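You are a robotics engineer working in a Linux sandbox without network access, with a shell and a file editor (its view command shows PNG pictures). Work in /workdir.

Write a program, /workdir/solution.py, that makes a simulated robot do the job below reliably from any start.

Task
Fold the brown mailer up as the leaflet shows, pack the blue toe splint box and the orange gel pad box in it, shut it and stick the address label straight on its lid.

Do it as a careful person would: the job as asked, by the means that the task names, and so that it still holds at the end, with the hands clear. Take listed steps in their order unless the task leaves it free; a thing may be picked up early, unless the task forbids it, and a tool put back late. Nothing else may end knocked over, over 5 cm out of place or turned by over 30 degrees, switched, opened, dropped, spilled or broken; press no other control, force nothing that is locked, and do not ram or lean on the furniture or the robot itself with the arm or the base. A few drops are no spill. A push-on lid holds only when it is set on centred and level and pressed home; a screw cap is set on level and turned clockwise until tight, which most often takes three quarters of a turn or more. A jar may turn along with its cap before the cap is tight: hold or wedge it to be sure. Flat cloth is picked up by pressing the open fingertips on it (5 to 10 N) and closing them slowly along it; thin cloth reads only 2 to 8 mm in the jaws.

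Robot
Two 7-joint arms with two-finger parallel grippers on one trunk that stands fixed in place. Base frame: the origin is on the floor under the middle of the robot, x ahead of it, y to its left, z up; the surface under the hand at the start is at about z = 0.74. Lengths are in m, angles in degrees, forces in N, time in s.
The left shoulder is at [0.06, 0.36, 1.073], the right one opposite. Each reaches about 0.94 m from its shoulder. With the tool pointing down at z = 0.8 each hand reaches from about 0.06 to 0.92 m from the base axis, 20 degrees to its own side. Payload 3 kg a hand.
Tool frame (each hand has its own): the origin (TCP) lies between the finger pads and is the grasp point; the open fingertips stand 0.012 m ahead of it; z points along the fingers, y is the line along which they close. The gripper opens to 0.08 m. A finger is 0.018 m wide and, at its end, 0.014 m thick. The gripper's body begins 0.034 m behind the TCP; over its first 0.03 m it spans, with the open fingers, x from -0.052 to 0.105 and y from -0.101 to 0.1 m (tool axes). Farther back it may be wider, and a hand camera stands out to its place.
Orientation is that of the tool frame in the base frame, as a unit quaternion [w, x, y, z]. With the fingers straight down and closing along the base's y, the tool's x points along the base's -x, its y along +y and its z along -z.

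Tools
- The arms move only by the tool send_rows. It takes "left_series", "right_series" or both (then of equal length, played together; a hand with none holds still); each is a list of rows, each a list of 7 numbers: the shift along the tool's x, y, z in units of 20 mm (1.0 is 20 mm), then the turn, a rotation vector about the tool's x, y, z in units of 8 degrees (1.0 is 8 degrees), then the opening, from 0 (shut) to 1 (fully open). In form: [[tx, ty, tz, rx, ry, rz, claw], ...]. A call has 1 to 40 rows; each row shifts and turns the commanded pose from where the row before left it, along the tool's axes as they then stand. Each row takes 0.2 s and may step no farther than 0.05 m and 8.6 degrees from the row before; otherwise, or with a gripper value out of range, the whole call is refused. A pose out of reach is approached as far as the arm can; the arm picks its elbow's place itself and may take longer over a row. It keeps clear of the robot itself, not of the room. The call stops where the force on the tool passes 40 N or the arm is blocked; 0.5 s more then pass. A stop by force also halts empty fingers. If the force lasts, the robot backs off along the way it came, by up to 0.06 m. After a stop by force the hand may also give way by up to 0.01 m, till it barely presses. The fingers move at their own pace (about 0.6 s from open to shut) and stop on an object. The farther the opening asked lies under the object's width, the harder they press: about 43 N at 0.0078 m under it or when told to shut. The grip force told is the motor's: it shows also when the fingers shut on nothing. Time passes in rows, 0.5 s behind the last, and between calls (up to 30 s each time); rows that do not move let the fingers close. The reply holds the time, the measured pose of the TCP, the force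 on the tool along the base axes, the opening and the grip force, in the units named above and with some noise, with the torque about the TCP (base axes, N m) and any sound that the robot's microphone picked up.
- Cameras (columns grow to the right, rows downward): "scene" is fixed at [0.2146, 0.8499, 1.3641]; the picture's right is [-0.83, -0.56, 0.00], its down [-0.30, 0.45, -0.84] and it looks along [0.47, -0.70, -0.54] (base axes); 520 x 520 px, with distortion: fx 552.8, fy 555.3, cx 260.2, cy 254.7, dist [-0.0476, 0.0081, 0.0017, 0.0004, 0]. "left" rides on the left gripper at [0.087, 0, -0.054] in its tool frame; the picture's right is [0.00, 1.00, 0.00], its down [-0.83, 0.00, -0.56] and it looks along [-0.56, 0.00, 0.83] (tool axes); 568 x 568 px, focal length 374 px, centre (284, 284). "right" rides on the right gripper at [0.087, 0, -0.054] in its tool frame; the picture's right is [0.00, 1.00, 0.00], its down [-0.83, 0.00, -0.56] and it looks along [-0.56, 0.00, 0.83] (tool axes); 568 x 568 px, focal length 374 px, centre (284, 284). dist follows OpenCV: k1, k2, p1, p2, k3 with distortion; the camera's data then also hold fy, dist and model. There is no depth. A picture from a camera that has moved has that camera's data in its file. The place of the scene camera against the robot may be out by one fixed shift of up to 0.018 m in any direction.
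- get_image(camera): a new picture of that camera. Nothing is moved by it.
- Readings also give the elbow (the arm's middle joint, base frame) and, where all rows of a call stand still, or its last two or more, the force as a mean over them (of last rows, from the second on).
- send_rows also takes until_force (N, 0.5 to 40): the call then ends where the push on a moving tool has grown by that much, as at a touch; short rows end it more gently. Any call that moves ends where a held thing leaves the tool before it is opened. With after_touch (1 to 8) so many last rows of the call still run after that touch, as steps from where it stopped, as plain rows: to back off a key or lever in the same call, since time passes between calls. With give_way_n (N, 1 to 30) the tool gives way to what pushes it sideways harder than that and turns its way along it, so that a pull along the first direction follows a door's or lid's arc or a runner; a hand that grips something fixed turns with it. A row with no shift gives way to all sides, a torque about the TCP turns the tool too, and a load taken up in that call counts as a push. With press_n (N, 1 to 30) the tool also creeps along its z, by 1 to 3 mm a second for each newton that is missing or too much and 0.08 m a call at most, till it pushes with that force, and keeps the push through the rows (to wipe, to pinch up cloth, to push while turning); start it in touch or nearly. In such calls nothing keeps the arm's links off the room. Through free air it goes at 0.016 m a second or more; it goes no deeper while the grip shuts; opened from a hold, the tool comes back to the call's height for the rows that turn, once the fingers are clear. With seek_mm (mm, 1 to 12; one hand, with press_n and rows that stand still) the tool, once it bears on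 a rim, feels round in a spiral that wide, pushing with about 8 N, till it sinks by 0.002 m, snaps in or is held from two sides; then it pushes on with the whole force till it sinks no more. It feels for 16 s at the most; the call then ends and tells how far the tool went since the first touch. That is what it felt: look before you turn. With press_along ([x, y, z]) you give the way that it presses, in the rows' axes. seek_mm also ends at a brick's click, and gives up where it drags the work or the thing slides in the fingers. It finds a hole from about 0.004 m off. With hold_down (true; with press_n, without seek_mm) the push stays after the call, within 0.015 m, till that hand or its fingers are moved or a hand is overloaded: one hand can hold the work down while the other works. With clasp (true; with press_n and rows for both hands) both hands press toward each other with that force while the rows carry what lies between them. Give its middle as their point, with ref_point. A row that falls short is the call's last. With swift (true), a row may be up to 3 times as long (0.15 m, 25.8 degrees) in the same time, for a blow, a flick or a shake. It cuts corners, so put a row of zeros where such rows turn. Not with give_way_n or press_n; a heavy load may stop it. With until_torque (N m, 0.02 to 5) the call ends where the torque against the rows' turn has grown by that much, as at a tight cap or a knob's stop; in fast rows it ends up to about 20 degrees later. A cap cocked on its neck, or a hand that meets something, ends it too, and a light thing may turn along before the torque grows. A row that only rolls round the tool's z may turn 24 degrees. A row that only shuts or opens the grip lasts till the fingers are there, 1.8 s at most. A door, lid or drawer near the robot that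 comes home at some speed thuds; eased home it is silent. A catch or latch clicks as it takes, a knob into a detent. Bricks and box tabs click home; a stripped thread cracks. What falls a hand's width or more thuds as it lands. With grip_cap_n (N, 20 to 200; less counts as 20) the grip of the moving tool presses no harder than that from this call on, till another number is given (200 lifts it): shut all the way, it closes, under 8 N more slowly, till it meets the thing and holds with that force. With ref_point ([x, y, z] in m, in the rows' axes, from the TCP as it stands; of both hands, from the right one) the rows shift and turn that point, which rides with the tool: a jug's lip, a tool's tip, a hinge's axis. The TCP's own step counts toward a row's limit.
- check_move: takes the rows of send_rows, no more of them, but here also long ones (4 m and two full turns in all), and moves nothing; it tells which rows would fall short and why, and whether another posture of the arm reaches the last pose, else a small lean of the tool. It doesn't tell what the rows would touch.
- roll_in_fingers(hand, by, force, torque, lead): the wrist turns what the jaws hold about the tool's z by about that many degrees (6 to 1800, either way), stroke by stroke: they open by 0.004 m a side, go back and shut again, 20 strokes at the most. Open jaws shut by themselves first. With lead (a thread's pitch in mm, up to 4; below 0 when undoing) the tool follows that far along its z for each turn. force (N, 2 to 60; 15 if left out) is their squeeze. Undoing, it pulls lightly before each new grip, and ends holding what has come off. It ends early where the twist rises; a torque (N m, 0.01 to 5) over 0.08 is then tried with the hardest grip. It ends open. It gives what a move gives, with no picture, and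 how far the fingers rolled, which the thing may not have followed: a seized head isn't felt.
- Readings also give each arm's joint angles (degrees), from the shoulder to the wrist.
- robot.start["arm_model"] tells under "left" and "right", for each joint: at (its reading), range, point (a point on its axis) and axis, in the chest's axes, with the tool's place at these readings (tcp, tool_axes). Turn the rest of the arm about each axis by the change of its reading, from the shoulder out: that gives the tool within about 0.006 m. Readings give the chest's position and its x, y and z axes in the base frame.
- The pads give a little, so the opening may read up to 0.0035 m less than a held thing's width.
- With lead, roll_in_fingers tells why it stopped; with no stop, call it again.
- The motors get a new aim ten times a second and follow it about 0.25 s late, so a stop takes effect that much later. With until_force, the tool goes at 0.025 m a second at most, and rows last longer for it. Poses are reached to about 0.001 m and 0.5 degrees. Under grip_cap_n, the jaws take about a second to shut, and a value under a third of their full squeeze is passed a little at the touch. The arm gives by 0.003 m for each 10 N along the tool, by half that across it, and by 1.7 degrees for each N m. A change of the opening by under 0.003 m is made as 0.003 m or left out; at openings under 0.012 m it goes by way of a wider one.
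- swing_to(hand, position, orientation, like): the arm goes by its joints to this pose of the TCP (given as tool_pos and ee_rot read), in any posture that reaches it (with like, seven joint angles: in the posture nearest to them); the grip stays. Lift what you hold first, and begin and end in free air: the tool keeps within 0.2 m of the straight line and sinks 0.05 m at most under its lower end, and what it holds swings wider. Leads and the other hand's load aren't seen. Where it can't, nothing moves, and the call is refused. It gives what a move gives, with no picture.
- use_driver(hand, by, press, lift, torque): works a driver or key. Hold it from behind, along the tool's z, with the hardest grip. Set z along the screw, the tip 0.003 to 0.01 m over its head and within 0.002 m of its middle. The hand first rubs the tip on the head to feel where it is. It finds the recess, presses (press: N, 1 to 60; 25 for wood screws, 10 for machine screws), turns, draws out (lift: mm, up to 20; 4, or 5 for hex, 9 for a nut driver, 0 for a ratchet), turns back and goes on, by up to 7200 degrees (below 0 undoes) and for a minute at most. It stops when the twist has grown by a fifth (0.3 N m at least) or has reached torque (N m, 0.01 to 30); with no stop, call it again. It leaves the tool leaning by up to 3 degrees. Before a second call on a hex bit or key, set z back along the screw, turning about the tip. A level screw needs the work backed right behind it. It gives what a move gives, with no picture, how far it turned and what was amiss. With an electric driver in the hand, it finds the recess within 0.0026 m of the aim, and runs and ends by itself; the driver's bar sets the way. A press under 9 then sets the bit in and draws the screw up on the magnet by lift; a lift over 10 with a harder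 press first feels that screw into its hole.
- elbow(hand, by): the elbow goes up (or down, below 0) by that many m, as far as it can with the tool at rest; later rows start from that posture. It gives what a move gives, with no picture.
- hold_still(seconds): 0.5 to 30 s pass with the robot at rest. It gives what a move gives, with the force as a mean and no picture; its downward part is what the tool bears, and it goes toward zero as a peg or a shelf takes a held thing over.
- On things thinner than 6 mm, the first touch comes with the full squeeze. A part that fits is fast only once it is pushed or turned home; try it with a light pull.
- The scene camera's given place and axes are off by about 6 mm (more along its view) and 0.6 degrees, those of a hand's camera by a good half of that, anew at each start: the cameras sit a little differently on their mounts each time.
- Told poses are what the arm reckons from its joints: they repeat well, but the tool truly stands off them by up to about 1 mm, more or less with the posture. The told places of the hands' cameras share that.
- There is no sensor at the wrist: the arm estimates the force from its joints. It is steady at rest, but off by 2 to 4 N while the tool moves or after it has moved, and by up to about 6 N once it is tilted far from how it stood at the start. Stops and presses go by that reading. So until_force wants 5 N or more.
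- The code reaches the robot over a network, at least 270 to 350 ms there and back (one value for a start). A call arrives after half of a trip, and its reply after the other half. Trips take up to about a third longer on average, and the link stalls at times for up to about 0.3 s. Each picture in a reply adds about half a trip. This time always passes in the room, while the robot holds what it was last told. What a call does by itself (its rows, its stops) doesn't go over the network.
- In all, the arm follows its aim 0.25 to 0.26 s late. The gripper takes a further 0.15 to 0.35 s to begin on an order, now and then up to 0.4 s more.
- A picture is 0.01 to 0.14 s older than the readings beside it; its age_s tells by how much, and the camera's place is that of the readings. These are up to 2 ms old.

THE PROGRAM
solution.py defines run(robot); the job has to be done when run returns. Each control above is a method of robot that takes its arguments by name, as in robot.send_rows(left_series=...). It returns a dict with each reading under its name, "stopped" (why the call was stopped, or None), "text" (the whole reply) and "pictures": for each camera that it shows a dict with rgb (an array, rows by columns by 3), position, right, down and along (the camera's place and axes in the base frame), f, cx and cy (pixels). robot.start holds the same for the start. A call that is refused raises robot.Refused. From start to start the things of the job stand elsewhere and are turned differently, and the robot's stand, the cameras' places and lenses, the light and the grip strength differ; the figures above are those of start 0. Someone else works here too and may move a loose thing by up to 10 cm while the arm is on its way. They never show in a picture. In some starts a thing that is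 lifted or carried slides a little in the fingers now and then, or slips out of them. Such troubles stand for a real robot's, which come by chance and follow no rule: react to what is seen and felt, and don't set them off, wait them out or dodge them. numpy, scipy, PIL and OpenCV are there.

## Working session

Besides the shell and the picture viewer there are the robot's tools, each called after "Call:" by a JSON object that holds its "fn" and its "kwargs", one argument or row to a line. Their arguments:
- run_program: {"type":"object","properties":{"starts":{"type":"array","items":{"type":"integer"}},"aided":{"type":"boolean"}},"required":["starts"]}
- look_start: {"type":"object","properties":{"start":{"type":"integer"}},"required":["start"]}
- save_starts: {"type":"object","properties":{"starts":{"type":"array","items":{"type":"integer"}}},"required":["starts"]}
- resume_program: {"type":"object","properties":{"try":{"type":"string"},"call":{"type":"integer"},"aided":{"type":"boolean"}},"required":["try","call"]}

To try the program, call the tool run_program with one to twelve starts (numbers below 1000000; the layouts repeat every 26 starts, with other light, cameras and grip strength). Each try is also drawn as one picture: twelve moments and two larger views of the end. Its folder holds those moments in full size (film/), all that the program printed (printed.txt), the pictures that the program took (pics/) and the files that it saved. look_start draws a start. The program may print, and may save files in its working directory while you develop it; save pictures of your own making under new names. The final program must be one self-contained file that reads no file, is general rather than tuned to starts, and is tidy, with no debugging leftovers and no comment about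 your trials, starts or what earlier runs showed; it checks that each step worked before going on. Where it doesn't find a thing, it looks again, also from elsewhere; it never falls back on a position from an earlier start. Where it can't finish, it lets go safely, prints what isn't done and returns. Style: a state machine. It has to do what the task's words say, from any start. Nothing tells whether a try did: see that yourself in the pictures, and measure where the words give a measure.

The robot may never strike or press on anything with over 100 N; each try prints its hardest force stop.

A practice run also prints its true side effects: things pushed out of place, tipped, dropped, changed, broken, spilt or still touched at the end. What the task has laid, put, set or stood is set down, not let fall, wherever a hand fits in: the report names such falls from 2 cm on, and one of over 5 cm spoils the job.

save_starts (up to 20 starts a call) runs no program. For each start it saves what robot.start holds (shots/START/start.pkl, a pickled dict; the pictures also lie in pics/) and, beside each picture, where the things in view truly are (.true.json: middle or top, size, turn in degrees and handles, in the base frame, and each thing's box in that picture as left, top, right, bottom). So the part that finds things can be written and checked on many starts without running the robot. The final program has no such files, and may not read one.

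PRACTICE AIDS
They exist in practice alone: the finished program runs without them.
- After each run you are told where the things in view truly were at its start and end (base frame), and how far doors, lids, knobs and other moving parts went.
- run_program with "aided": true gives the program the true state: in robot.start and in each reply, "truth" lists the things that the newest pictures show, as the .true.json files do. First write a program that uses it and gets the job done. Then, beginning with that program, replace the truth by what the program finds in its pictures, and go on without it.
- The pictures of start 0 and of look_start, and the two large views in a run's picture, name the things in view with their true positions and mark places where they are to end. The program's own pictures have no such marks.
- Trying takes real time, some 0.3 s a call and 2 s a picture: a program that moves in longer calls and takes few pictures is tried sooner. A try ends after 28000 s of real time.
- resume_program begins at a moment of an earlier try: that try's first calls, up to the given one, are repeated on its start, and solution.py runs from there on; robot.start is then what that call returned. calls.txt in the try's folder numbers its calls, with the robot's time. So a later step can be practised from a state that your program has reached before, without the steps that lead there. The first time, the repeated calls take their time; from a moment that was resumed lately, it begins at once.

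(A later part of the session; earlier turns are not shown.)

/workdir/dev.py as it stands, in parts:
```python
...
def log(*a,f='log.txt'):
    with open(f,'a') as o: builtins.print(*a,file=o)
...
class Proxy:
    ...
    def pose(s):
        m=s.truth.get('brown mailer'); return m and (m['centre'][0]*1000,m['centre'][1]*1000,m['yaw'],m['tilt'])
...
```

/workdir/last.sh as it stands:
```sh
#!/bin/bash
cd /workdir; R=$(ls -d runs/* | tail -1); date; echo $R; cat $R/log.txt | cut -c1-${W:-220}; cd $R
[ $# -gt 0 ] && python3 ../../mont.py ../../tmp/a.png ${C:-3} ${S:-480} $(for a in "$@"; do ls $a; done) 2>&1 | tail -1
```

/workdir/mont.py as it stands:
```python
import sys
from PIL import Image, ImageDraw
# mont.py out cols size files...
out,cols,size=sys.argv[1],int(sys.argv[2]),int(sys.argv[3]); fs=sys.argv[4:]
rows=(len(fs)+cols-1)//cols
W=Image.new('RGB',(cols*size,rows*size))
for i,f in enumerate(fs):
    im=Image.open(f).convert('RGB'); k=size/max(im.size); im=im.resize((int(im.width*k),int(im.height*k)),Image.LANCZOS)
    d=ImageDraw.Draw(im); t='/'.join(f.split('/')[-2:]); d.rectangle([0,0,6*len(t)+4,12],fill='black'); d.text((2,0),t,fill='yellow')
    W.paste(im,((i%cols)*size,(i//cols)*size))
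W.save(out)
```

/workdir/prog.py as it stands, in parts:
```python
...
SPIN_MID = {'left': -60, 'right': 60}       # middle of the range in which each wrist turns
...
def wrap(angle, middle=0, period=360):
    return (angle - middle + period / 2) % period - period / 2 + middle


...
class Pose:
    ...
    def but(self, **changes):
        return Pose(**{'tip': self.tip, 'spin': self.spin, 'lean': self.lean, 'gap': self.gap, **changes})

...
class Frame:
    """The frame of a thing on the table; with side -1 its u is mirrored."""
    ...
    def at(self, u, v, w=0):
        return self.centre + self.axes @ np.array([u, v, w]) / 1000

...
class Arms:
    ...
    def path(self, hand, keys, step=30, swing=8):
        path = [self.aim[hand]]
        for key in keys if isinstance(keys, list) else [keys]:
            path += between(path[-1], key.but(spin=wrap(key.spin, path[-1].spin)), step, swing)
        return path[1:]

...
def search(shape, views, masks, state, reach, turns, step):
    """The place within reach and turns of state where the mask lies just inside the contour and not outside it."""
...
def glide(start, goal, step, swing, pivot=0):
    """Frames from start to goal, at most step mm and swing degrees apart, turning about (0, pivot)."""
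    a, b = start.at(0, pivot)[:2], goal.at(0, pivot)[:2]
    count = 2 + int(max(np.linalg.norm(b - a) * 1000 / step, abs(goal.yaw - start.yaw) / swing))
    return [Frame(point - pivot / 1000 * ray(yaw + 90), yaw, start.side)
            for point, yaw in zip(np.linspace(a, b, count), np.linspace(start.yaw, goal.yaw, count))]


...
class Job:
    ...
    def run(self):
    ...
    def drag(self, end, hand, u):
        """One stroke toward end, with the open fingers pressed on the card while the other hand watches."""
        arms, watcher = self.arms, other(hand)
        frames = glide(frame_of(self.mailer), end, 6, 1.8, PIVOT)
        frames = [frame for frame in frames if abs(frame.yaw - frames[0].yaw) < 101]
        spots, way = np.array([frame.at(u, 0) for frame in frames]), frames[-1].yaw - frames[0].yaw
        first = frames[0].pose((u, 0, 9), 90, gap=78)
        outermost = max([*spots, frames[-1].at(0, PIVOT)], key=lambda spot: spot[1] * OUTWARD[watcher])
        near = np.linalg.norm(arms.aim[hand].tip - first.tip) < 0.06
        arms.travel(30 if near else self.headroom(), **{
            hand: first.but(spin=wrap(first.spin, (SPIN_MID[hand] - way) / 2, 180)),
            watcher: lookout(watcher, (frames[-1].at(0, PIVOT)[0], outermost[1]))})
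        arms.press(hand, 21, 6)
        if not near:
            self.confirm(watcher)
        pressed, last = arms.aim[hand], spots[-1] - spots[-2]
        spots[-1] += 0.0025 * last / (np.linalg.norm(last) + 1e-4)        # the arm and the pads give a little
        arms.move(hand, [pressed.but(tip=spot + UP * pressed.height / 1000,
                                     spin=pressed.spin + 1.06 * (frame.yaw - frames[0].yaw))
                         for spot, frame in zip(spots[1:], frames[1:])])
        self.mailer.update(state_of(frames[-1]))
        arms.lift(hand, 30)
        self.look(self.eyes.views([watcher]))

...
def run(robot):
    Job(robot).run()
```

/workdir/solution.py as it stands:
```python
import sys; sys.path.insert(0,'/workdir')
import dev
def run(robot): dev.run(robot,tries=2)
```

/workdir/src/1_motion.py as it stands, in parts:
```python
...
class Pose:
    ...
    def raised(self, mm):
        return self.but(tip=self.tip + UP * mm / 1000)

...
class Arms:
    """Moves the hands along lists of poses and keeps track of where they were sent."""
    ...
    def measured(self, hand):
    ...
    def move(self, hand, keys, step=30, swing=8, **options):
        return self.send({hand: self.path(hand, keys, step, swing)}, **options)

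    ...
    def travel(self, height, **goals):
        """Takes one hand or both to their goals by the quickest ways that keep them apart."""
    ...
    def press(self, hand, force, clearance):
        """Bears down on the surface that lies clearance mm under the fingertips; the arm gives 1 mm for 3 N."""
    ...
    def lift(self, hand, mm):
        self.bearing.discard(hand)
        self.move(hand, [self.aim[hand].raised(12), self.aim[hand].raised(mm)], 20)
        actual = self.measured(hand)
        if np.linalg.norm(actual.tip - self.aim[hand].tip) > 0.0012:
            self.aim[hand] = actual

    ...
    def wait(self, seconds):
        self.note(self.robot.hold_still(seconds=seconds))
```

View /workdir/runs/068_start9/film.png

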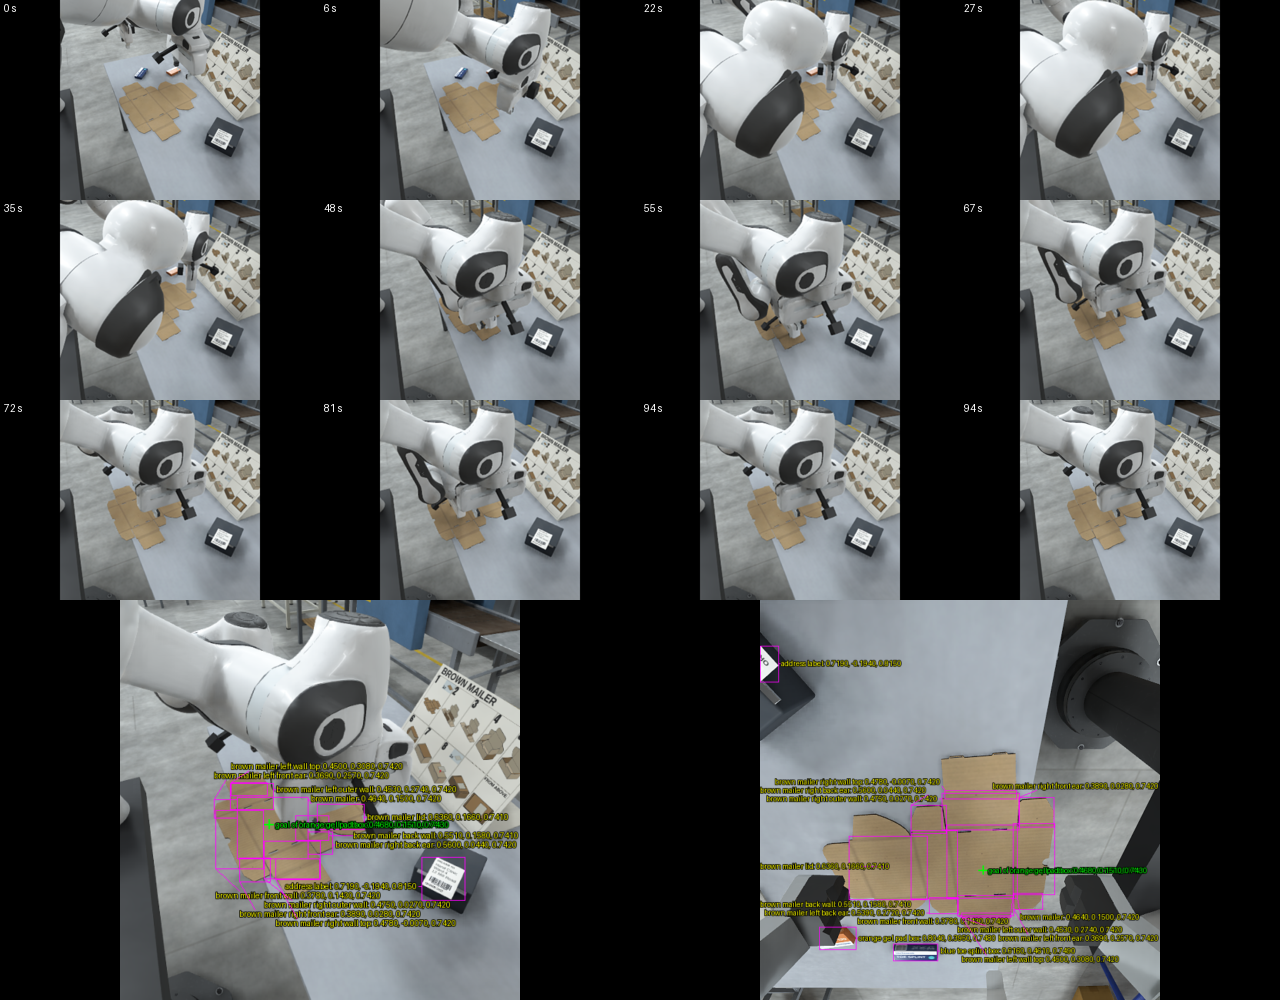

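```bash
cd /workdir && python3 - <<'E'
s=open('src/4_job.py').read()
s=s.replace("first.but(spin=wrap(first.spin, (SPIN_MID[hand] - way) / 2, 180))","first.but(spin=wrap(first.spin, SPIN_MID[hand] - way / 2, 180 if 'back' in self.mailer else 90))")
open('src/4_job.py','w').write(s)
E
cat > rs.py <<'E'
import sys,glob,re,os
os.system('cat /workdir/src/*.py > /workdir/prog.py')
extra=sys.argv[3] if len(sys.argv)>3 else 'tries=2'
if sys.argv[1]=='-': res=None; extra=sys.argv[2] if len(sys.argv)>2 else 'tries=2'
else:
    d=glob.glob('/workdir/runs/%s*'%sys.argv[1])[0]; res=(sys.argv[1],sys.argv[2])
    t=float(re.search(r'== %s t([\d.]+)'%sys.argv[2],open(d+'/log.txt').read()).group(1))
    c=min((l.split() for l in open(d+'/calls.txt')),key=lambda l:abs(float(l[1])-t)); print(os.path.basename(d),'call',c,t)
open('/workdir/solution.py','w').write("import sys; sys.path.insert(0,'/workdir')\nimport dev\ndef run(robot): dev.run(robot,resume=%r,%s)\n"%(res,extra))
E
python3 rs.py 068 WINGS
```

```text
068_start9 call ['25', '43.3', 's', 'send_rows'] 43.3
```

Call:
{"fn": "resume_program", "kwargs": {
  "try": "068_start9",
  "call": 25,
  "aided": true
}}

```text
start 9: the program ran to its end; ended at 89 s after 25 calls; force stops 2, the hardest at 40 N; side effects: none; picture: runs/069_start9/film.png
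truly, at the start (base frame, m): brown mailer middle [0.536, 0.162, 0.741], turned -81.0 degrees; blue toe splint box middle [0.604, 0.457, 0.749], turned 46.0 degrees; brown mailer inside top [0.54, 0.163, 0.743], turned -81.0 degrees; orange gel pad box middle [0.804, 0.395, 0.748], turned 15.0 degrees; address label middle [0.719, -0.194, 0.815], turned -58.0 degrees; brown mailer left inner wall middle [0.507, 0.351, 0.741], turned to 0.0 degrees (shut 90.0, open 0.0); brown mailer left wall top middle [0.512, 0.318, 0.741], turned to 0.0 degrees (shut 90.0, open 0.0); brown mailer left outer wall middle [0.517, 0.285, 0.741], turned to -0.0 degrees (shut 90.0, open 0.0); brown mailer left back ear middle [0.603, 0.289, 0.741], turned to 0.0 degrees (shut 90.0, open 0.0); brown mailer left front ear middle [0.434, 0.263, 0.741], turned to -0.0 degrees (shut 90.0, open 0.0); brown mailer right inner wall middle [0.565, -0.027, 0.741], turned to 0.0 degrees (shut 90.0, open 0.0); brown mailer right wall top middle [0.56, 0.006, 0.741], turned to 0.0 degrees (shut 90.0, open 0.0); brown mailer right outer wall middle [0.555, 0.04, 0.741], turned to -0.0 degrees (shut 90.0, open 0.0); brown mailer right back ear middle [0.638, 0.062, 0.741], turned to 0.0 degrees (shut 90.0, open 0.0); brown mailer left lid wing middle [0.691, 0.292, 0.741], turned to 0.0 degrees (shut 90.0, open 0.0); label feeder middle [0.755, -0.172, 0.777], turned -58.0 degrees
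truly, at the end (base frame, m): brown mailer middle [0.479, 0.148, 0.742], turned -80.0 degrees; blue toe splint box middle [0.616, 0.461, 0.749], turned 180.0 degrees; brown mailer inside top [0.483, 0.149, 0.743], turned -80.0 degrees; orange gel pad box middle [0.804, 0.395, 0.748], turned 15.0 degrees; address label middle [0.719, -0.194, 0.815], turned -58.0 degrees; brown mailer back wall middle [0.565, 0.164, 0.742], turned to -0.0 degrees (shut 90.0, open 0.0); brown mailer front wall middle [0.394, 0.133, 0.742], turned to 0.0 degrees (shut 90.0, open 0.0); brown mailer left outer wall middle [0.457, 0.27, 0.742], turned to 0.0 degrees (shut 90.0, open 0.0); brown mailer right outer wall middle [0.501, 0.026, 0.742], turned to 0.0 degrees (shut 90.0, open 0.0); brown mailer left back ear middle [0.543, 0.276, 0.742], turned to 0.0 degrees (shut 90.0, open 0.0); brown mailer right back ear middle [0.584, 0.05, 0.742], turned to 0.0 degrees (shut 90.0, open 0.0); brown mailer left front ear middle [0.374, 0.246, 0.742], turned to 0.0 degrees (shut 90.0, open 0.0); brown mailer right front ear middle [0.415, 0.02, 0.742], turned to 0.0 degrees (shut 90.0, open 0.0); brown mailer left wall top middle [0.451, 0.303, 0.742], turned to 0.0 degrees (shut 90.0, open 0.0); brown mailer right wall top middle [0.507, -0.007, 0.742], turned to 0.1 degrees (shut 90.0, open 0.0); brown mailer lid middle [0.649, 0.179, 0.742], turned to 0.0 degrees (shut 90.0, open 0.0)
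truly, parts that move: brown mailer left inner wall turns from 90 (shut) to 0 (open) degrees: 0 at the start, 0 to 0 on the way, 0 at the end; brown mailer left wall top turns from 90 (shut) to 0 (open) degrees: 0 at the start, 0 to 0 on the way, 0 at the end; brown mailer left outer wall turns from 90 (shut) to 0 (open) degrees: -0 at the start, -0 to -0 on the way, 0 at the end; brown mailer left back ear turns from 90 (shut) to 0 (open) degrees: 0 at the start, 0 to 0 on the way, 0 at the end; brown mailer left front ear turns from 90 (shut) to 0 (open) degrees: -0 at the start, -0 to -0 on the way, 0 at the end; brown mailer right inner wall turns from 90 (shut) to 0 (open) degrees: 0 at the start, 0 to 0 on the way, -0 at the end; brown mailer right wall top turns from 90 (shut) to 0 (open) degrees: 0 at the start, 0 to 0.1 on the way, 0.1 at the end; brown mailer right outer wall turns from 90 (shut) to 0 (open) degrees: -0 at the start, -0 to -0 on the way, 0 at the end
Could not crease the wings of the lid: a hand was stopped: stopped in row 7 (left hand): the force on the tool passed its limit at 40 N (th.
Could not crease the wings of the lid: a hand was stopped: stopped in row 3 (left hand): the force on the tool passed its limit at 40 N (th.
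Not done: crease the wings of the lid; crease the tuck flap; raise the back wall; raise the front wall; fold the left ears in; fold the right ears in; roll the right wall in; roll the left wall in; pack the toe splint box; pack the gel pad box; shut the lid; stick the label on.
```

```bash
cd /workdir && ./last.sh
```

```text
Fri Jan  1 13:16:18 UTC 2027
runs/069_start9
resumed 43.3 43.3
== WINGS t43.3 real 0 
  50 track r1 q0.95 0.1s (538 161 -81.1) e(1.3 -0.5 -0.1)
  56 track r2 q0.99 0.1s (480 154 -83.2) e(1.8 0.3 -0.2)
  62 track r3 q1.00 0.1s (480 154 -83.1) e(1.6 0.1 -0.1)
  65 TEXT stopped in row 7 (left hand): the force on the tool passed its limit at 40 N (the readings are from after the stop); the commanded pose is now the measured one
65 PRINT Could not crease the wings of the lid: a hand was stopped: stopped in row 7 (left hand): the force on the tool passed its limit at 40 N (th.
== WINGS1 t72.3 real 39 
  75 track l4,r5 q0.99 0.1s (481 148 -79.9) e(1.5 0.2 0.1)
  81 TEXT stopped in row 3 (left hand): the force on the tool passed its limit at 40 N (the readings are from after the stop); the commanded pose is now the measured one
81 PRINT Could not crease the wings of the lid: a hand was stopped: stopped in row 3 (left hand): the force on the tool passed its limit at 40 N (th.
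89 PRINT Not done: crease the wings of the lid; crease the tuck flap; raise the back wall; raise the front wall; fold the left ears in; fold the right ears in; roll the right wall in; roll the left wall in; pack the toe 
END t88.7 real 55 front=0 back=-0 lid=0 tuck=-0 Rfear=0 Rbear=0 Rwing=0 Router=0 Rtop=0 Rinner=-0 Lfear=0 Lbear=0 Lwing=0 Louter=0 Ltop=0 Linner=0
```

```bash
cd /workdir && cat runs/069_start9/trace.txt | cut -c1-160 | grep -v '##' | head -40; python3 - <<'E'
import prog as P, numpy as np
np.set_printoptions(precision=3,suppress=True)
a=P.Frame((.48,.154),-83); b=P.Frame((.557,.1),90)
fr=P.glide(a,b,6,1.8,50); print(len(fr)); print([ (f.centre,round(f.yaw,1)) for f in fr[:3]])
E
```

```text
  47.5  L15 (125 3 10) F(-1 1 1) g80.1 R15 (343 -88 270) F(-0 1 1) g80.1 M(536 162 -81 t0)
  48.9  L3 (125 3 3) F(-3 -0 13) g79.9 M(537 162 -81 t0)
  50.0  L1 (125 3 3) F(-5 -3 20) g79.9
  54.5  L15 (124 -80 3) F(-1 9 18) g80.1 M(481 154 -83 t0)
  55.8  L2 (125 0 24) F(-0 1 1) g80.1 M(478 154 -83 t0)
  59.4  L11 (0 -0 9) F(0 2 2) g80.1 R11 (299 1 270) F(-1 -0 1) g80.1
  60.9  L3 (0 1 3) F(-3 -3 18) g79.6
  62.0  L1 (0 1 3) F(-4 -4 24) g79.6
  64.6  L40 (9 2 3) F(0 2 1) g80.1 M(479 148 -80 t0)
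  65.7  R1 (299 1 270) F(-1 0 1) g80.1
  66.9  R2 (299 1 270) F(-1 0 1) g80.1
  68.1  L1 (9 2 3) F(-0 2 0) g80.1
  72.3  L17 (9 2 200) F(-0 1 1) g80.1
  75.0  L9 (-219 76 271) F(-1 2 1) g80.1 R9 (219 24 270) F(-0 -0 1) g80.1
  79.6  L12 (0 -0 9) F(-0 1 1) g80.1 R12 (293 -16 270) F(-0 -1 -0) g80.1
  81.0  L3 (0 -0 4) F(-0 1 2) g80.1
  82.0  R1 (293 -16 270) F(-0 -0 0) g80.1
  83.3  R2 (293 -16 270) F(0 -0 -0) g80.1
  84.3  L1 (0 -0 4) F(-0 1 2) g80.1
  88.7  L17 (0 -1 200) F(-0 1 0) g80.1
98
[(array([0.48 , 0.154, 0.74 ]), np.float64(-83.0)), (array([0.48 , 0.152, 0.74 ]), np.float64(-81.2)), (array([0.48, 0.15, 0.74]), np.float64(-79.4))]
```

View /workdir/runs/069_start9/film.png

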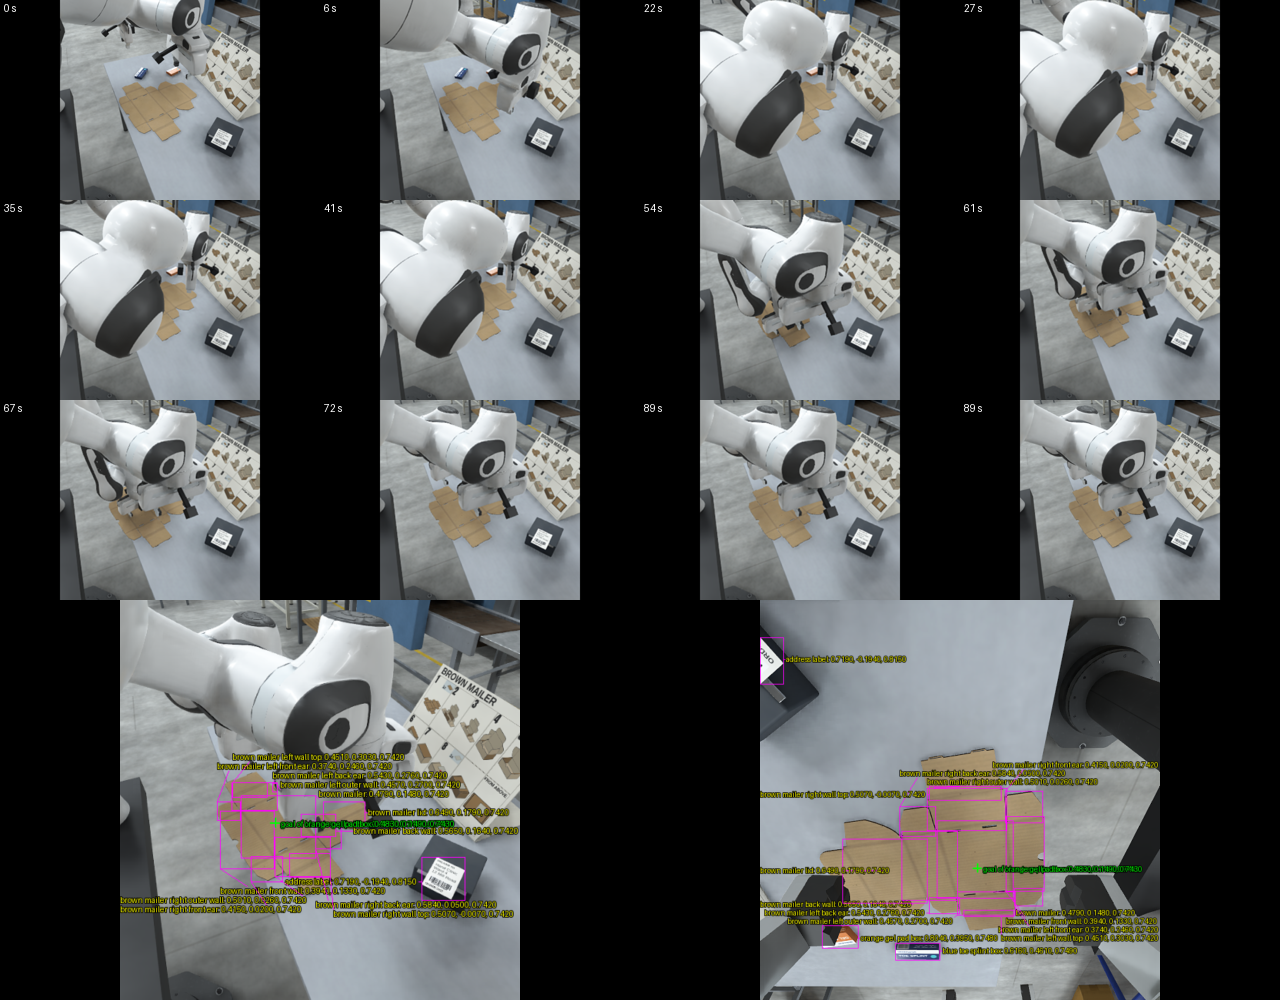

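```bash
cd /workdir && cat runs/069_start9/printed.txt | cut -c1-400; tail -28 runs/069_start9/calls.txt | tr '\n' ';'; grep -h "passed its limit" runs/0[0-6]*/log.txt | grep -v "commanded pose is now" | cut -c1-120 | sort | uniq -c | head
```

```text
Could not crease the wings of the lid: a hand was stopped: stopped in row 7 (left hand): the force on the tool passed its limit at 40 N (th.
Could not crease the wings of the lid: a hand was stopped: stopped in row 3 (left hand): the force on the tool passed its limit at 40 N (th.
Not done: crease the wings of the lid; crease the tuck flap; raise the back wall; raise the front wall; fold the left ears in; fold the right ears in; roll the right wall in; roll the left wall in; pack the toe splint box; pack the gel pad box; shut the lid; stick the label on.
23 39.8 s send_rows;24 41.3 s send_rows;25 43.3 s send_rows;26 47.5 s send_rows;27 48.9 s send_rows;28 50.0 s send_rows;29 50.4 s get_image;30 54.5 s send_rows;31 55.8 s send_rows;32 56.1 s get_image;33 59.4 s send_rows;34 60.9 s send_rows;35 62.0 s send_rows;36 62.3 s get_image;37 64.6 s send_rows;38 65.7 s send_rows;39 66.9 s send_rows;40 68.1 s send_rows;41 72.3 s send_rows;42 75.0 s send_rows;43 75.4 s get_image;44 76.0 s get_image;45 79.6 s send_rows;46 81.0 s send_rows;47 82.0 s send_rows;48 83.3 s send_rows;49 84.3 s send_rows;50 88.7 s send_rows;      1 65 PRINT Could not crease the wings of the lid: a hand was stopped: stopped in row 2 (left hand): the force on the tool 
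      1 65 PRINT Could not crease the wings of the lid: a hand was stopped: stopped in row 7 (left hand): the force on the tool 
      1 81 PRINT Could not crease the wings of the lid: a hand was stopped: stopped in row 3 (left hand): the force on the tool 
      1 86 PRINT Could not crease the wings of the lid: a hand was stopped: stopped in row 3 (left hand): the force on the tool 
      1 STOP stopped in row 1 (left hand): the force on the tool passed its limit at 40 N (the readings
      1 STOP stopped in row 1 (right hand): the force on the tool passed its limit at 40 N (the reading
      2 STOP stopped in row 1 (right hand): the force on the tool passed its limit at 42 N (the reading
      1 STOP stopped in row 13 (right hand): the force on the tool passed its limit at 40 N (the readin
      1 STOP stopped in row 15 (right hand): the force on the tool passed its limit at 4
      1 STOP stopped in row 15 (right hand): the force on the tool passed its limit at 48 N (the readin
```

```bash
cd /workdir && cat > solution.py <<'E'
import sys; sys.path.insert(0,'/workdir')
import dev, prog as P, numpy as np
def run(robot):
    R=dev.Proxy(robot); A=P.Arms(R); h='left'
    F=P.Frame((.478,.154),-83)
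    def show(t):
        r=A.reply; m=A.measured(h); dev.log(t,'aim %.1f is %.2f'%(A.aim[h].height,m.height),'spin %.0f'%m.spin,r[h+'_force'],r[h+'_moment'],r[h+'_joint angles'],r[h+'_elbow'])
    for u in (0,124):
        q=F.pose((u,0,9),0,gap=78); q=q.but(spin=P.wrap(q.spin,-90,180)); A.travel(20,left=q); show('hover')
        try:
            for w in (4,2,0,-1,-2,-3,-4): A.move(h,q.raised(w-9),3); show(w)
            A.wait(1); show('wait')
            p=A.aim[h]
            for k in range(4): A.move(h,[p.but(spin=p.spin+(k*5+i+1)*1.8) for i in range(5)]); show('turn')
        except P.Setback as e: dev.log(e); show('stop')
        A.lift(h,30); m=R.truth['brown mailer']; F=P.Frame(m['centre'],m['yaw'])
E
```

```text
(no output)
```

Call:
{"fn": "resume_program", "kwargs": {
  "try": "069_start9",
  "call": 33,
  "aided": true
}}

```text
start 9: the program ran to its end; ended at 100 s after 28 calls; force stops 0; side effects: none; picture: runs/070_start9/film.png
truly, at the start (base frame, m): brown mailer middle [0.536, 0.162, 0.741], turned -81.0 degrees; blue toe splint box middle [0.604, 0.457, 0.749], turned 46.0 degrees; brown mailer inside top [0.54, 0.163, 0.743], turned -81.0 degrees; orange gel pad box middle [0.804, 0.395, 0.748], turned 15.0 degrees; address label middle [0.719, -0.194, 0.815], turned -58.0 degrees; brown mailer left inner wall middle [0.507, 0.351, 0.741], turned to 0.0 degrees (shut 90.0, open 0.0); brown mailer left wall top middle [0.512, 0.318, 0.741], turned to 0.0 degrees (shut 90.0, open 0.0); brown mailer left outer wall middle [0.517, 0.285, 0.741], turned to -0.0 degrees (shut 90.0, open 0.0); brown mailer left back ear middle [0.603, 0.289, 0.741], turned to 0.0 degrees (shut 90.0, open 0.0); brown mailer left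 front ear middle [0.434, 0.263, 0.741], turned to -0.0 degrees (shut 90.0, open 0.0); brown mailer right inner wall middle [0.565, -0.027, 0.741], turned to 0.0 degrees (shut 90.0, open 0.0); brown mailer right wall top middle [0.56, 0.006, 0.741], turned to 0.0 degrees (shut 90.0, open 0.0); brown mailer right outer wall middle [0.555, 0.04, 0.741], turned to -0.0 degrees (shut 90.0, open 0.0); brown mailer right back ear middle [0.638, 0.062, 0.741], turned to 0.0 degrees (shut 90.0, open 0.0); brown mailer left lid wing middle [0.691, 0.292, 0.741], turned to 0.0 degrees (shut 90.0, open 0.0); label feeder middle [0.755, -0.172, 0.777], turned -58.0 degrees
truly, at the end (base frame, m): brown mailer middle [0.43, 0.123, 0.742], turned -49.0 degrees; blue toe splint box middle [0.616, 0.461, 0.749], turned 180.0 degrees; brown mailer inside top [0.434, 0.126, 0.743], turned -49.0 degrees; orange gel pad box middle [0.804, 0.395, 0.748], turned 15.0 degrees; address label middle [0.719, -0.194, 0.815], turned -58.0 degrees; brown mailer right outer wall middle [0.512, 0.03, 0.742], turned to -0.0 degrees (shut 90.0, open 0.0); brown mailer right wall top middle [0.534, 0.004, 0.742], turned to 0.2 degrees (shut 90.0, open 0.0); brown mailer right inner wall middle [0.556, -0.021, 0.742], turned to -0.0 degrees (shut 90.0, open 0.0); brown mailer right front ear middle [0.441, -0.02, 0.742], turned to 0.0 degrees (shut 90.0, open 0.0); brown mailer right back ear middle [0.571, 0.093, 0.742], turned to 0.0 degrees (shut 90.0, open 0.0); brown mailer front wall middle [0.365, 0.066, 0.742], turned to 0.0 degrees (shut 90.0, open 0.0); brown mailer back wall middle [0.496, 0.181, 0.742], turned to -0.0 degrees (shut 90.0, open 0.0); brown mailer right lid wing middle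 [0.63, 0.158, 0.742], turned to 0.0 degrees (shut 90.0, open 0.0); brown mailer lid middle [0.56, 0.237, 0.742], turned to 0.0 degrees (shut 90.0, open 0.0); brown mailer left outer wall middle [0.349, 0.217, 0.741], turned to -0.0 degrees (shut 90.0, open 0.0); brown mailer left front ear middle [0.29, 0.154, 0.742], turned to 0.0 degrees (shut 90.0, open 0.0)
truly, parts that move: brown mailer left inner wall turns from 90 (shut) to 0 (open) degrees: 0 at the start, 0 to 0 on the way, 0 at the end; brown mailer left wall top turns from 90 (shut) to 0 (open) degrees: 0 at the start, 0 to 0 on the way, 0 at the end; brown mailer left outer wall turns from 90 (shut) to 0 (open) degrees: -0 at the start, -0 to -0 on the way, -0 at the end; brown mailer left back ear turns from 90 (shut) to 0 (open) degrees: 0 at the start, 0 to 0 on the way, 0 at the end; brown mailer left front ear turns from 90 (shut) to 0 (open) degrees: -0 at the start, -0 to -0 on the way, 0 at the end; brown mailer right inner wall turns from 90 (shut) to 0 (open) degrees: 0 at the start, 0 to 0 on the way, -0 at the end; brown mailer right wall top turns from 90 (shut) to 0 (open) degrees: 0 at the start, 0 to 0.2 on the way, 0.2 at the end; brown mailer right outer wall turns from 90 (shut) to 0 (open) degrees: -0 at the start, -0 to -0 on the way, -0 at the end
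```

```bash
cd /workdir && ./last.sh
```

```text
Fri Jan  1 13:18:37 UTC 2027
runs/070_start9
hover aim 9.0 is 8.40 spin -83 [1.3, 1.0, 0.8] [-0.08, 0.39, 0.06] [28.1, 25.6, -1.5, 141.4, 1.5, 12.9, -57.8] [0.2469, 0.2629, 1.3229]
4 aim 4.0 is 3.80 spin -83 [1.1, 0.6, 1.4] [-0.07, 0.35, 0.04] [28.0, 26.4, -1.4, 141.1, 1.5, 12.3, -57.8] [0.2499, 0.2609, 1.3189]
2 aim 2.0 is 3.40 spin -83 [0.1, 1.1, 6.3] [-0.06, 0.44, 0.02] [27.8, 26.5, -1.2, 141.0, 1.6, 12.5, -58.0] [0.2511, 0.2611, 1.3189]
0 aim 0.0 is 3.30 spin -83 [-1.4, 2.3, 11.4] [-0.08, 0.49, 0.01] [27.7, 26.5, -1.2, 141.0, 1.6, 12.5, -58.0] [0.2509, 0.2621, 1.3189]
-1 aim -1.0 is 3.30 spin -83 [-2.4, 2.7, 14.0] [-0.06, 0.51, 0.01] [27.7, 26.5, -1.2, 141.0, 1.6, 12.5, -58.0] [0.2509, 0.2621, 1.3189]
-2 aim -2.0 is 3.30 spin -83 [-3.3, 3.4, 16.9] [-0.06, 0.51, -0.01] [27.7, 26.5, -1.1, 141.0, 1.6, 12.5, -58.0] [0.2509, 0.2621, 1.3189]
-3 aim -3.0 is 3.30 spin -83 [-3.9, 4.0, 19.6] [-0.07, 0.54, -0.03] [27.7, 26.5, -1.1, 141.0, 1.6, 12.5, -58.0] [0.2509, 0.2621, 1.3189]
-4 aim -4.0 is 2.90 spin -83 [-4.8, 4.4, 22.6] [-0.05, 0.57, -0.02] [27.6, 26.5, -1.1, 140.9, 1.6, 12.5, -58.0] [0.2509, 0.2621, 1.3189]
wait aim -4.0 is 2.90 spin -83 [-4.8, 4.1, 22.3] [-0.03, 0.55, 0.0] [27.7, 26.6, -1.1, 140.9, 1.6, 12.5, -58.0] [0.2509, 0.2621, 1.3189]
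turn aim -4.0 is 3.30 spin -75 [0.6, 3.6, 19.6] [0.07, 0.47, -0.47] [28.8, 26.7, -1.8, 140.8, 4.5, 12.3, -52.1] [0.2499, 0.259, 1.318]
turn aim -4.0 is 3.30 spin -66 [0.3, 2.7, 18.8] [-0.08, 0.34, -0.68] [30.9, 26.7, -3.4, 140.7, 7.2, 12.5, -45.1] [0.2468, 0.253, 1.3179]
turn aim -4.0 is 3.30 spin -57 [-0.7, 1.7, 19.7] [0.06, 0.08, -0.53] [32.8, 26.8, -4.8, 140.6, 10.1, 12.6, -38.3] [0.2451, 0.249, 1.3179]
turn aim -4.0 is 3.30 spin -48 [0.5, 3.8, 19.3] [-0.05, 0.27, -0.8] [34.8, 26.9, -6.3, 140.6, 12.9, 12.8, -31.3] [0.242, 0.2441, 1.3179]
hover aim 9.0 is 8.10 spin -76 [0.9, 0.5, 2.6] [-0.09, 0.28, 0.11] [39.8, 34.0, -3.2, 123.2, 3.7, 23.0, -42.0] [0.2507, 0.2071, 1.2891]
4 aim 4.0 is 3.60 spin -76 [2.0, 0.5, 0.8] [0.01, 0.36, 0.14] [39.6, 34.6, -3.1, 123.1, 3.8, 22.4, -42.0] [0.253, 0.2061, 1.2859]
2 aim 2.0 is 3.30 spin -76 [0.8, 1.3, 5.1] [-0.03, 0.47, 0.11] [39.5, 34.7, -2.9, 123.0, 3.9, 22.4, -42.2] [0.254, 0.2061, 1.286]
0 aim 0.0 is 3.20 spin -76 [-0.7, 2.3, 9.7] [-0.01, 0.53, 0.13] [39.4, 34.7, -2.9, 123.0, 3.9, 22.4, -42.2] [0.254, 0.2061, 1.286]
-1 aim -1.0 is 3.20 spin -76 [-1.5, 3.4, 12.5] [-0.02, 0.54, 0.1] [39.4, 34.7, -2.8, 122.9, 3.9, 22.4, -42.2] [0.254, 0.2061, 1.286]
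-2 aim -2.0 is 3.20 spin -76 [-1.9, 3.8, 14.4] [0.0, 0.57, 0.11] [39.3, 34.8, -2.8, 122.9, 3.9, 22.5, -42.2] [0.254, 0.2061, 1.286]
-3 aim -3.0 is 3.30 spin -76 [-2.7, 4.1, 16.9] [0.0, 0.56, 0.12] [39.3, 34.8, -2.8, 122.8, 3.9, 22.5, -42.2] [0.254, 0.2059, 1.285]
-4 aim -4.0 is 3.30 spin -76 [-1.8, 4.0, 18.6] [-0.02, 0.58, 0.11] [39.3, 34.8, -2.8, 122.8, 3.9, 22.4, -42.2] [0.2549, 0.206, 1.285]
wait aim -4.0 is 3.30 spin -76 [-1.7, 4.2, 18.7] [-0.05, 0.58, 0.11] [39.3, 34.8, -2.8, 122.8, 3.9, 22.4, -42.2] [0.2549, 0.206, 1.285]
turn aim -4.0 is 3.20 spin -67 [2.6, 1.0, 14.8] [0.06, 0.47, -0.45] [40.6, 35.0, -3.9, 122.6, 6.2, 22.3, -35.8] [0.252, 0.2018, 1.2849]
turn aim -4.0 is 3.20 spin -58 [0.2, 2.3, 17.1] [-0.05, 0.55, -0.53] [42.6, 35.1, -5.7, 122.5, 8.5, 22.5, -28.3] [0.249, 0.1969, 1.284]
turn aim -4.0 is 3.20 spin -50 [2.0, 0.7, 15.7] [-0.06, 0.6, -0.38] [44.3, 35.2, -7.2, 122.6, 10.9, 22.4, -21.1] [0.2449, 0.193, 1.2839]
turn aim -4.0 is 3.20 spin -41 [2.6, 1.8, 15.5] [-0.25, 0.41, -0.26] [46.1, 35.4, -8.7, 122.4, 13.2, 22.5, -13.8] [0.242, 0.1889, 1.2829]
```

```bash
cd /workdir && cat > solution.py <<'E'
import sys; sys.path.insert(0,'/workdir')
import dev, prog as P, numpy as np
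def run(robot):
    R=dev.Proxy(robot); A=P.Arms(R); h='left'
    def F(): m=R.truth['brown mailer']; return P.Frame(m['centre'],m['yaw'])
    def show(t):
        r=A.reply; m=A.measured(h); dev.log(t,'aim %.1f is %.2f'%(A.aim[h].height,m.height),'spin %.0f'%m.spin,r[h+'_force'],r[h+'_joint angles'],R.pose(),r['time'])
    for sp in (-173,-83,5):
        q=F().pose((0,0,9),0,gap=78); q=q.but(spin=P.wrap(q.spin,sp,90)); A.travel(20,left=q); show('hover')
        for k in range(2):
            try: A.move(h,q.raised(-13),6); show('press')
            except P.Setback as e: show('STOP')
            A.move(h,q)
    for u,sp,force,swing in ((0,-83,21,1.8),(0,-83,15,1.8),(0,-83,21,.9),(124,-83,21,1.8),(0,-83,21,1.8)):
        a=F(); way=30 if a.yaw<-70 else -30; fr=P.glide(a,P.Frame(P.Frame(a.at(0,50),a.yaw+way).at(0,-50),a.yaw+way),6,swing,50)
        q=a.pose((u,0,9),0,gap=78); q=q.but(spin=P.wrap(q.spin,sp,90)); A.travel(20,left=q)
        try:
            A.press(h,force,6); show('pressed'); p=A.aim[h]
            A.move(h,[p.but(tip=f.at(u,0,p.height),spin=p.spin+f.yaw-a.yaw) for f in fr[1:]]); show(('ok',u,force,swing,way))
        except P.Setback as e: show(('STOP',u,force,swing,way,str(e)[20:40]))
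        A.lift(h,30)
E
```

```text
(no output)
```

Call:
{"fn": "resume_program", "kwargs": {
  "try": "069_start9",
  "call": 33,
  "aided": true
}}

```text
start 9: the program ran to its end; ended at 139 s after 39 calls; force stops 0; side effects: none; picture: runs/071_start9/film.png
truly, at the start (base frame, m): brown mailer middle [0.536, 0.162, 0.741], turned -81.0 degrees; blue toe splint box middle [0.604, 0.457, 0.749], turned 46.0 degrees; brown mailer inside top [0.54, 0.163, 0.743], turned -81.0 degrees; orange gel pad box middle [0.804, 0.395, 0.748], turned 15.0 degrees; address label middle [0.719, -0.194, 0.815], turned -58.0 degrees; brown mailer left inner wall middle [0.507, 0.351, 0.741], turned to 0.0 degrees (shut 90.0, open 0.0); brown mailer left wall top middle [0.512, 0.318, 0.741], turned to 0.0 degrees (shut 90.0, open 0.0); brown mailer left outer wall middle [0.517, 0.285, 0.741], turned to -0.0 degrees (shut 90.0, open 0.0); brown mailer left back ear middle [0.603, 0.289, 0.741], turned to 0.0 degrees (shut 90.0, open 0.0); brown mailer left front ear middle [0.434, 0.263, 0.741], turned to -0.0 degrees (shut 90.0, open 0.0); brown mailer right inner wall middle [0.565, -0.027, 0.741], turned to 0.0 degrees (shut 90.0, open 0.0); brown mailer right wall top middle [0.56, 0.006, 0.741], turned to 0.0 degrees (shut 90.0, open 0.0); brown mailer right outer wall middle [0.555, 0.04, 0.741], turned to -0.0 degrees (shut 90.0, open 0.0); brown mailer right back ear middle [0.638, 0.062, 0.741], turned to 0.0 degrees (shut 90.0, open 0.0); brown mailer left lid wing middle [0.691, 0.292, 0.741], turned to 0.0 degrees (shut 90.0, open 0.0); label feeder middle [0.755, -0.172, 0.777], turned -58.0 degrees
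truly, at the end (base frame, m): brown mailer middle [0.495, 0.125, 0.742], turned -59.0 degrees; blue toe splint box middle [0.616, 0.461, 0.749], turned 180.0 degrees; brown mailer inside top [0.499, 0.128, 0.743], turned -59.0 degrees; orange gel pad box middle [0.804, 0.395, 0.748], turned 15.0 degrees; address label middle [0.719, -0.194, 0.815], turned -58.0 degrees; brown mailer back wall middle [0.57, 0.171, 0.742], turned to -0.0 degrees (shut 90.0, open 0.0); brown mailer front wall middle [0.421, 0.08, 0.742], turned to 0.0 degrees (shut 90.0, open 0.0); brown mailer left outer wall middle [0.431, 0.231, 0.742], turned to 0.0 degrees (shut 90.0, open 0.0); brown mailer left front ear middle [0.362, 0.179, 0.742], turned to 0.0 degrees (shut 90.0, open 0.0); brown mailer right outer wall middle [0.56, 0.02, 0.742], turned to 0.0 degrees (shut 90.0, open 0.0); brown mailer left wall top middle [0.413, 0.26, 0.742], turned to 0.0 degrees (shut 90.0, open 0.0); brown mailer right back ear middle [0.628, 0.072, 0.742], turned to 0.0 degrees (shut 90.0, open 0.0); brown mailer right front ear middle [0.482, -0.017, 0.742], turned to 0.0 degrees (shut 90.0, open 0.0); brown mailer lid middle [0.643, 0.215, 0.742], turned to 0.0 degrees (shut 90.0, open 0.0); brown mailer right wall top middle [0.578, -0.009, 0.742], turned to 0.2 degrees (shut 90.0, open 0.0); brown mailer left inner wall middle [0.396, 0.289, 0.742], turned to 0.0 degrees (shut 90.0, open 0.0)
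truly, parts that move: brown mailer left inner wall turns from 90 (shut) to 0 (open) degrees: 0 at the start, 0 to 0 on the way, 0 at the end; brown mailer left wall top turns from 90 (shut) to 0 (open) degrees: 0 at the start, 0 to 0 on the way, 0 at the end; brown mailer left outer wall turns from 90 (shut) to 0 (open) degrees: -0 at the start, -0 to -0 on the way, 0 at the end; brown mailer left back ear turns from 90 (shut) to 0 (open) degrees: 0 at the start, 0 to 0 on the way, 0 at the end; brown mailer left front ear turns from 90 (shut) to 0 (open) degrees: -0 at the start, -0 to -0 on the way, 0 at the end; brown mailer right inner wall turns from 90 (shut) to 0 (open) degrees: 0 at the start, 0 to 0 on the way, -0 at the end; brown mailer right wall top turns from 90 (shut) to 0 (open) degrees: 0 at the start, 0 to 0.2 on the way, 0.2 at the end; brown mailer right outer wall turns from 90 (shut) to 0 (open) degrees: -0 at the start, -0 to -0 on the way, 0 at the end
```

```bash
cd /workdir && W=200 ./last.sh | grep -v TEXT
```

```text
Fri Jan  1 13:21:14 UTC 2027
runs/071_start9
hover aim 9.0 is 8.10 spin -173 [1.1, 0.4, 0.2] [7.4, 26.9, 14.3, 140.2, -26.3, 15.1, -127.4] (478.0, 154.0, -83.0, 0) 63.1
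press aim -4.0 is 2.90 spin -173 [-5.9, 4.4, 19.6] [7.8, 27.8, 13.7, 139.9, -26.9, 14.2, -127.0] (478.0, 154.0, -83.0, 0) 64.6
press aim -4.0 is 3.20 spin -173 [-4.8, 3.3, 18.8] [9.0, 27.7, 12.7, 140.0, -25.2, 14.0, -128.1] (479.0, 154.0, -83.0, 0) 67.1
hover aim 9.0 is 8.60 spin -83 [0.9, 1.5, 0.7] [27.4, 25.6, -1.0, 141.2, 1.3, 13.1, -57.5] (479.0, 154.0, -83.0, 0) 71.9
press aim -4.0 is 3.20 spin -83 [-4.8, 4.5, 19.7] [27.1, 26.6, -0.7, 140.7, 1.2, 12.6, -57.6] (479.0, 154.0, -83.0, 0) 73.3
press aim -4.0 is 3.10 spin -83 [-2.6, 2.9, 18.9] [26.9, 26.7, -0.6, 140.7, 1.1, 12.5, -57.5] (479.0, 154.0, -83.0, 0) 75.8
hover aim 9.0 is 8.70 spin 7 [1.2, -0.5, 1.1] [46.5, 27.1, -15.7, 139.8, 27.2, 15.8, 13.4] (479.0, 154.0, -83.0, 0) 80.5
press aim -4.0 is 3.20 spin 7 [-2.0, 1.6, 19.0] [46.0, 28.1, -14.8, 139.5, 27.8, 14.6, 13.0] (479.0, 153.0, -83.0, 0) 82.0
press aim -4.0 is 3.30 spin 7 [-3.6, 5.0, 19.1] [45.8, 28.1, -14.7, 139.5, 27.7, 14.7, 13.0] (479.0, 153.0, -83.0, 0) 84.5
pressed aim -5.1 is 3.10 spin -83 [-3.2, 3.2, 21.8] [27.1, 26.7, -0.6, 140.6, 1.3, 12.5, -57.8] (479.0, 153.0, -83.0, 0) 91.7
('ok', 0, 21, 1.8, 30) aim -5.1 is 3.40 spin -54 [-1.7, 5.3, 20.9] [35.4, 28.5, -5.5, 136.9, 10.3, 14.9, -33.2] (485.0, 137.0, -74.0, 0) 96.0
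pressed aim -2.0 is 3.40 spin -74 [-2.3, 2.7, 13.6] [30.5, 27.6, -2.1, 138.6, 3.8, 13.8, -48.9] (485.0, 136.0, -74.0, 0) 100.2
('ok', 0, 15, 1.8, 30) aim -2.0 is 3.50 spin -44 [-2.1, 2.3, 12.9] [39.6, 29.8, -8.2, 134.2, 14.3, 16.6, -25.5] (493.0, 121.0, -68.0, 0) 104.5
pressed aim -5.1 is 3.10 spin -68 [-5.9, 3.8, 22.4] [33.9, 29.0, -3.9, 135.6, 6.9, 15.5, -44.1] (493.0, 121.0, -68.0, 0) 110.0
('ok', 0, 21, 0.9, -30) aim -5.1 is 3.10 spin -97 [-0.9, -1.6, 18.6] [25.7, 27.7, 0.5, 138.3, -1.5, 13.9, -69.6] (492.0, 145.0, -80.0, 0) 117.7
pressed aim -6.9 is 3.30 spin -80 [-2.5, 6.1, 20.0] [38.6, 35.5, -1.8, 121.5, 2.9, 23.0, -45.6] (492.0, 145.0, -80.0, 0) 123.3
('ok', 124, 21, 1.8, 30) aim -6.9 is 3.30 spin -51 [-3.8, -2.1, 17.7] [40.3, 41.8, -7.2, 108.9, 10.0, 29.7, -24.2] (498.0, 116.0, -54.0, 0) 127.7
pressed aim -5.9 is 3.00 spin -54 [-2.3, 5.6, 21.2] [37.2, 29.7, -6.4, 134.2, 11.5, 16.4, -33.6] (498.0, 116.0, -53.0, 0) 133.5
('ok', 0, 21, 1.8, -30) aim -5.9 is 3.20 spin -84 [-0.8, -2.1, 17.4] [28.3, 28.0, -0.7, 137.6, 1.8, 14.3, -57.7] (496.0, 124.0, -59.0, 0) 137.8
```

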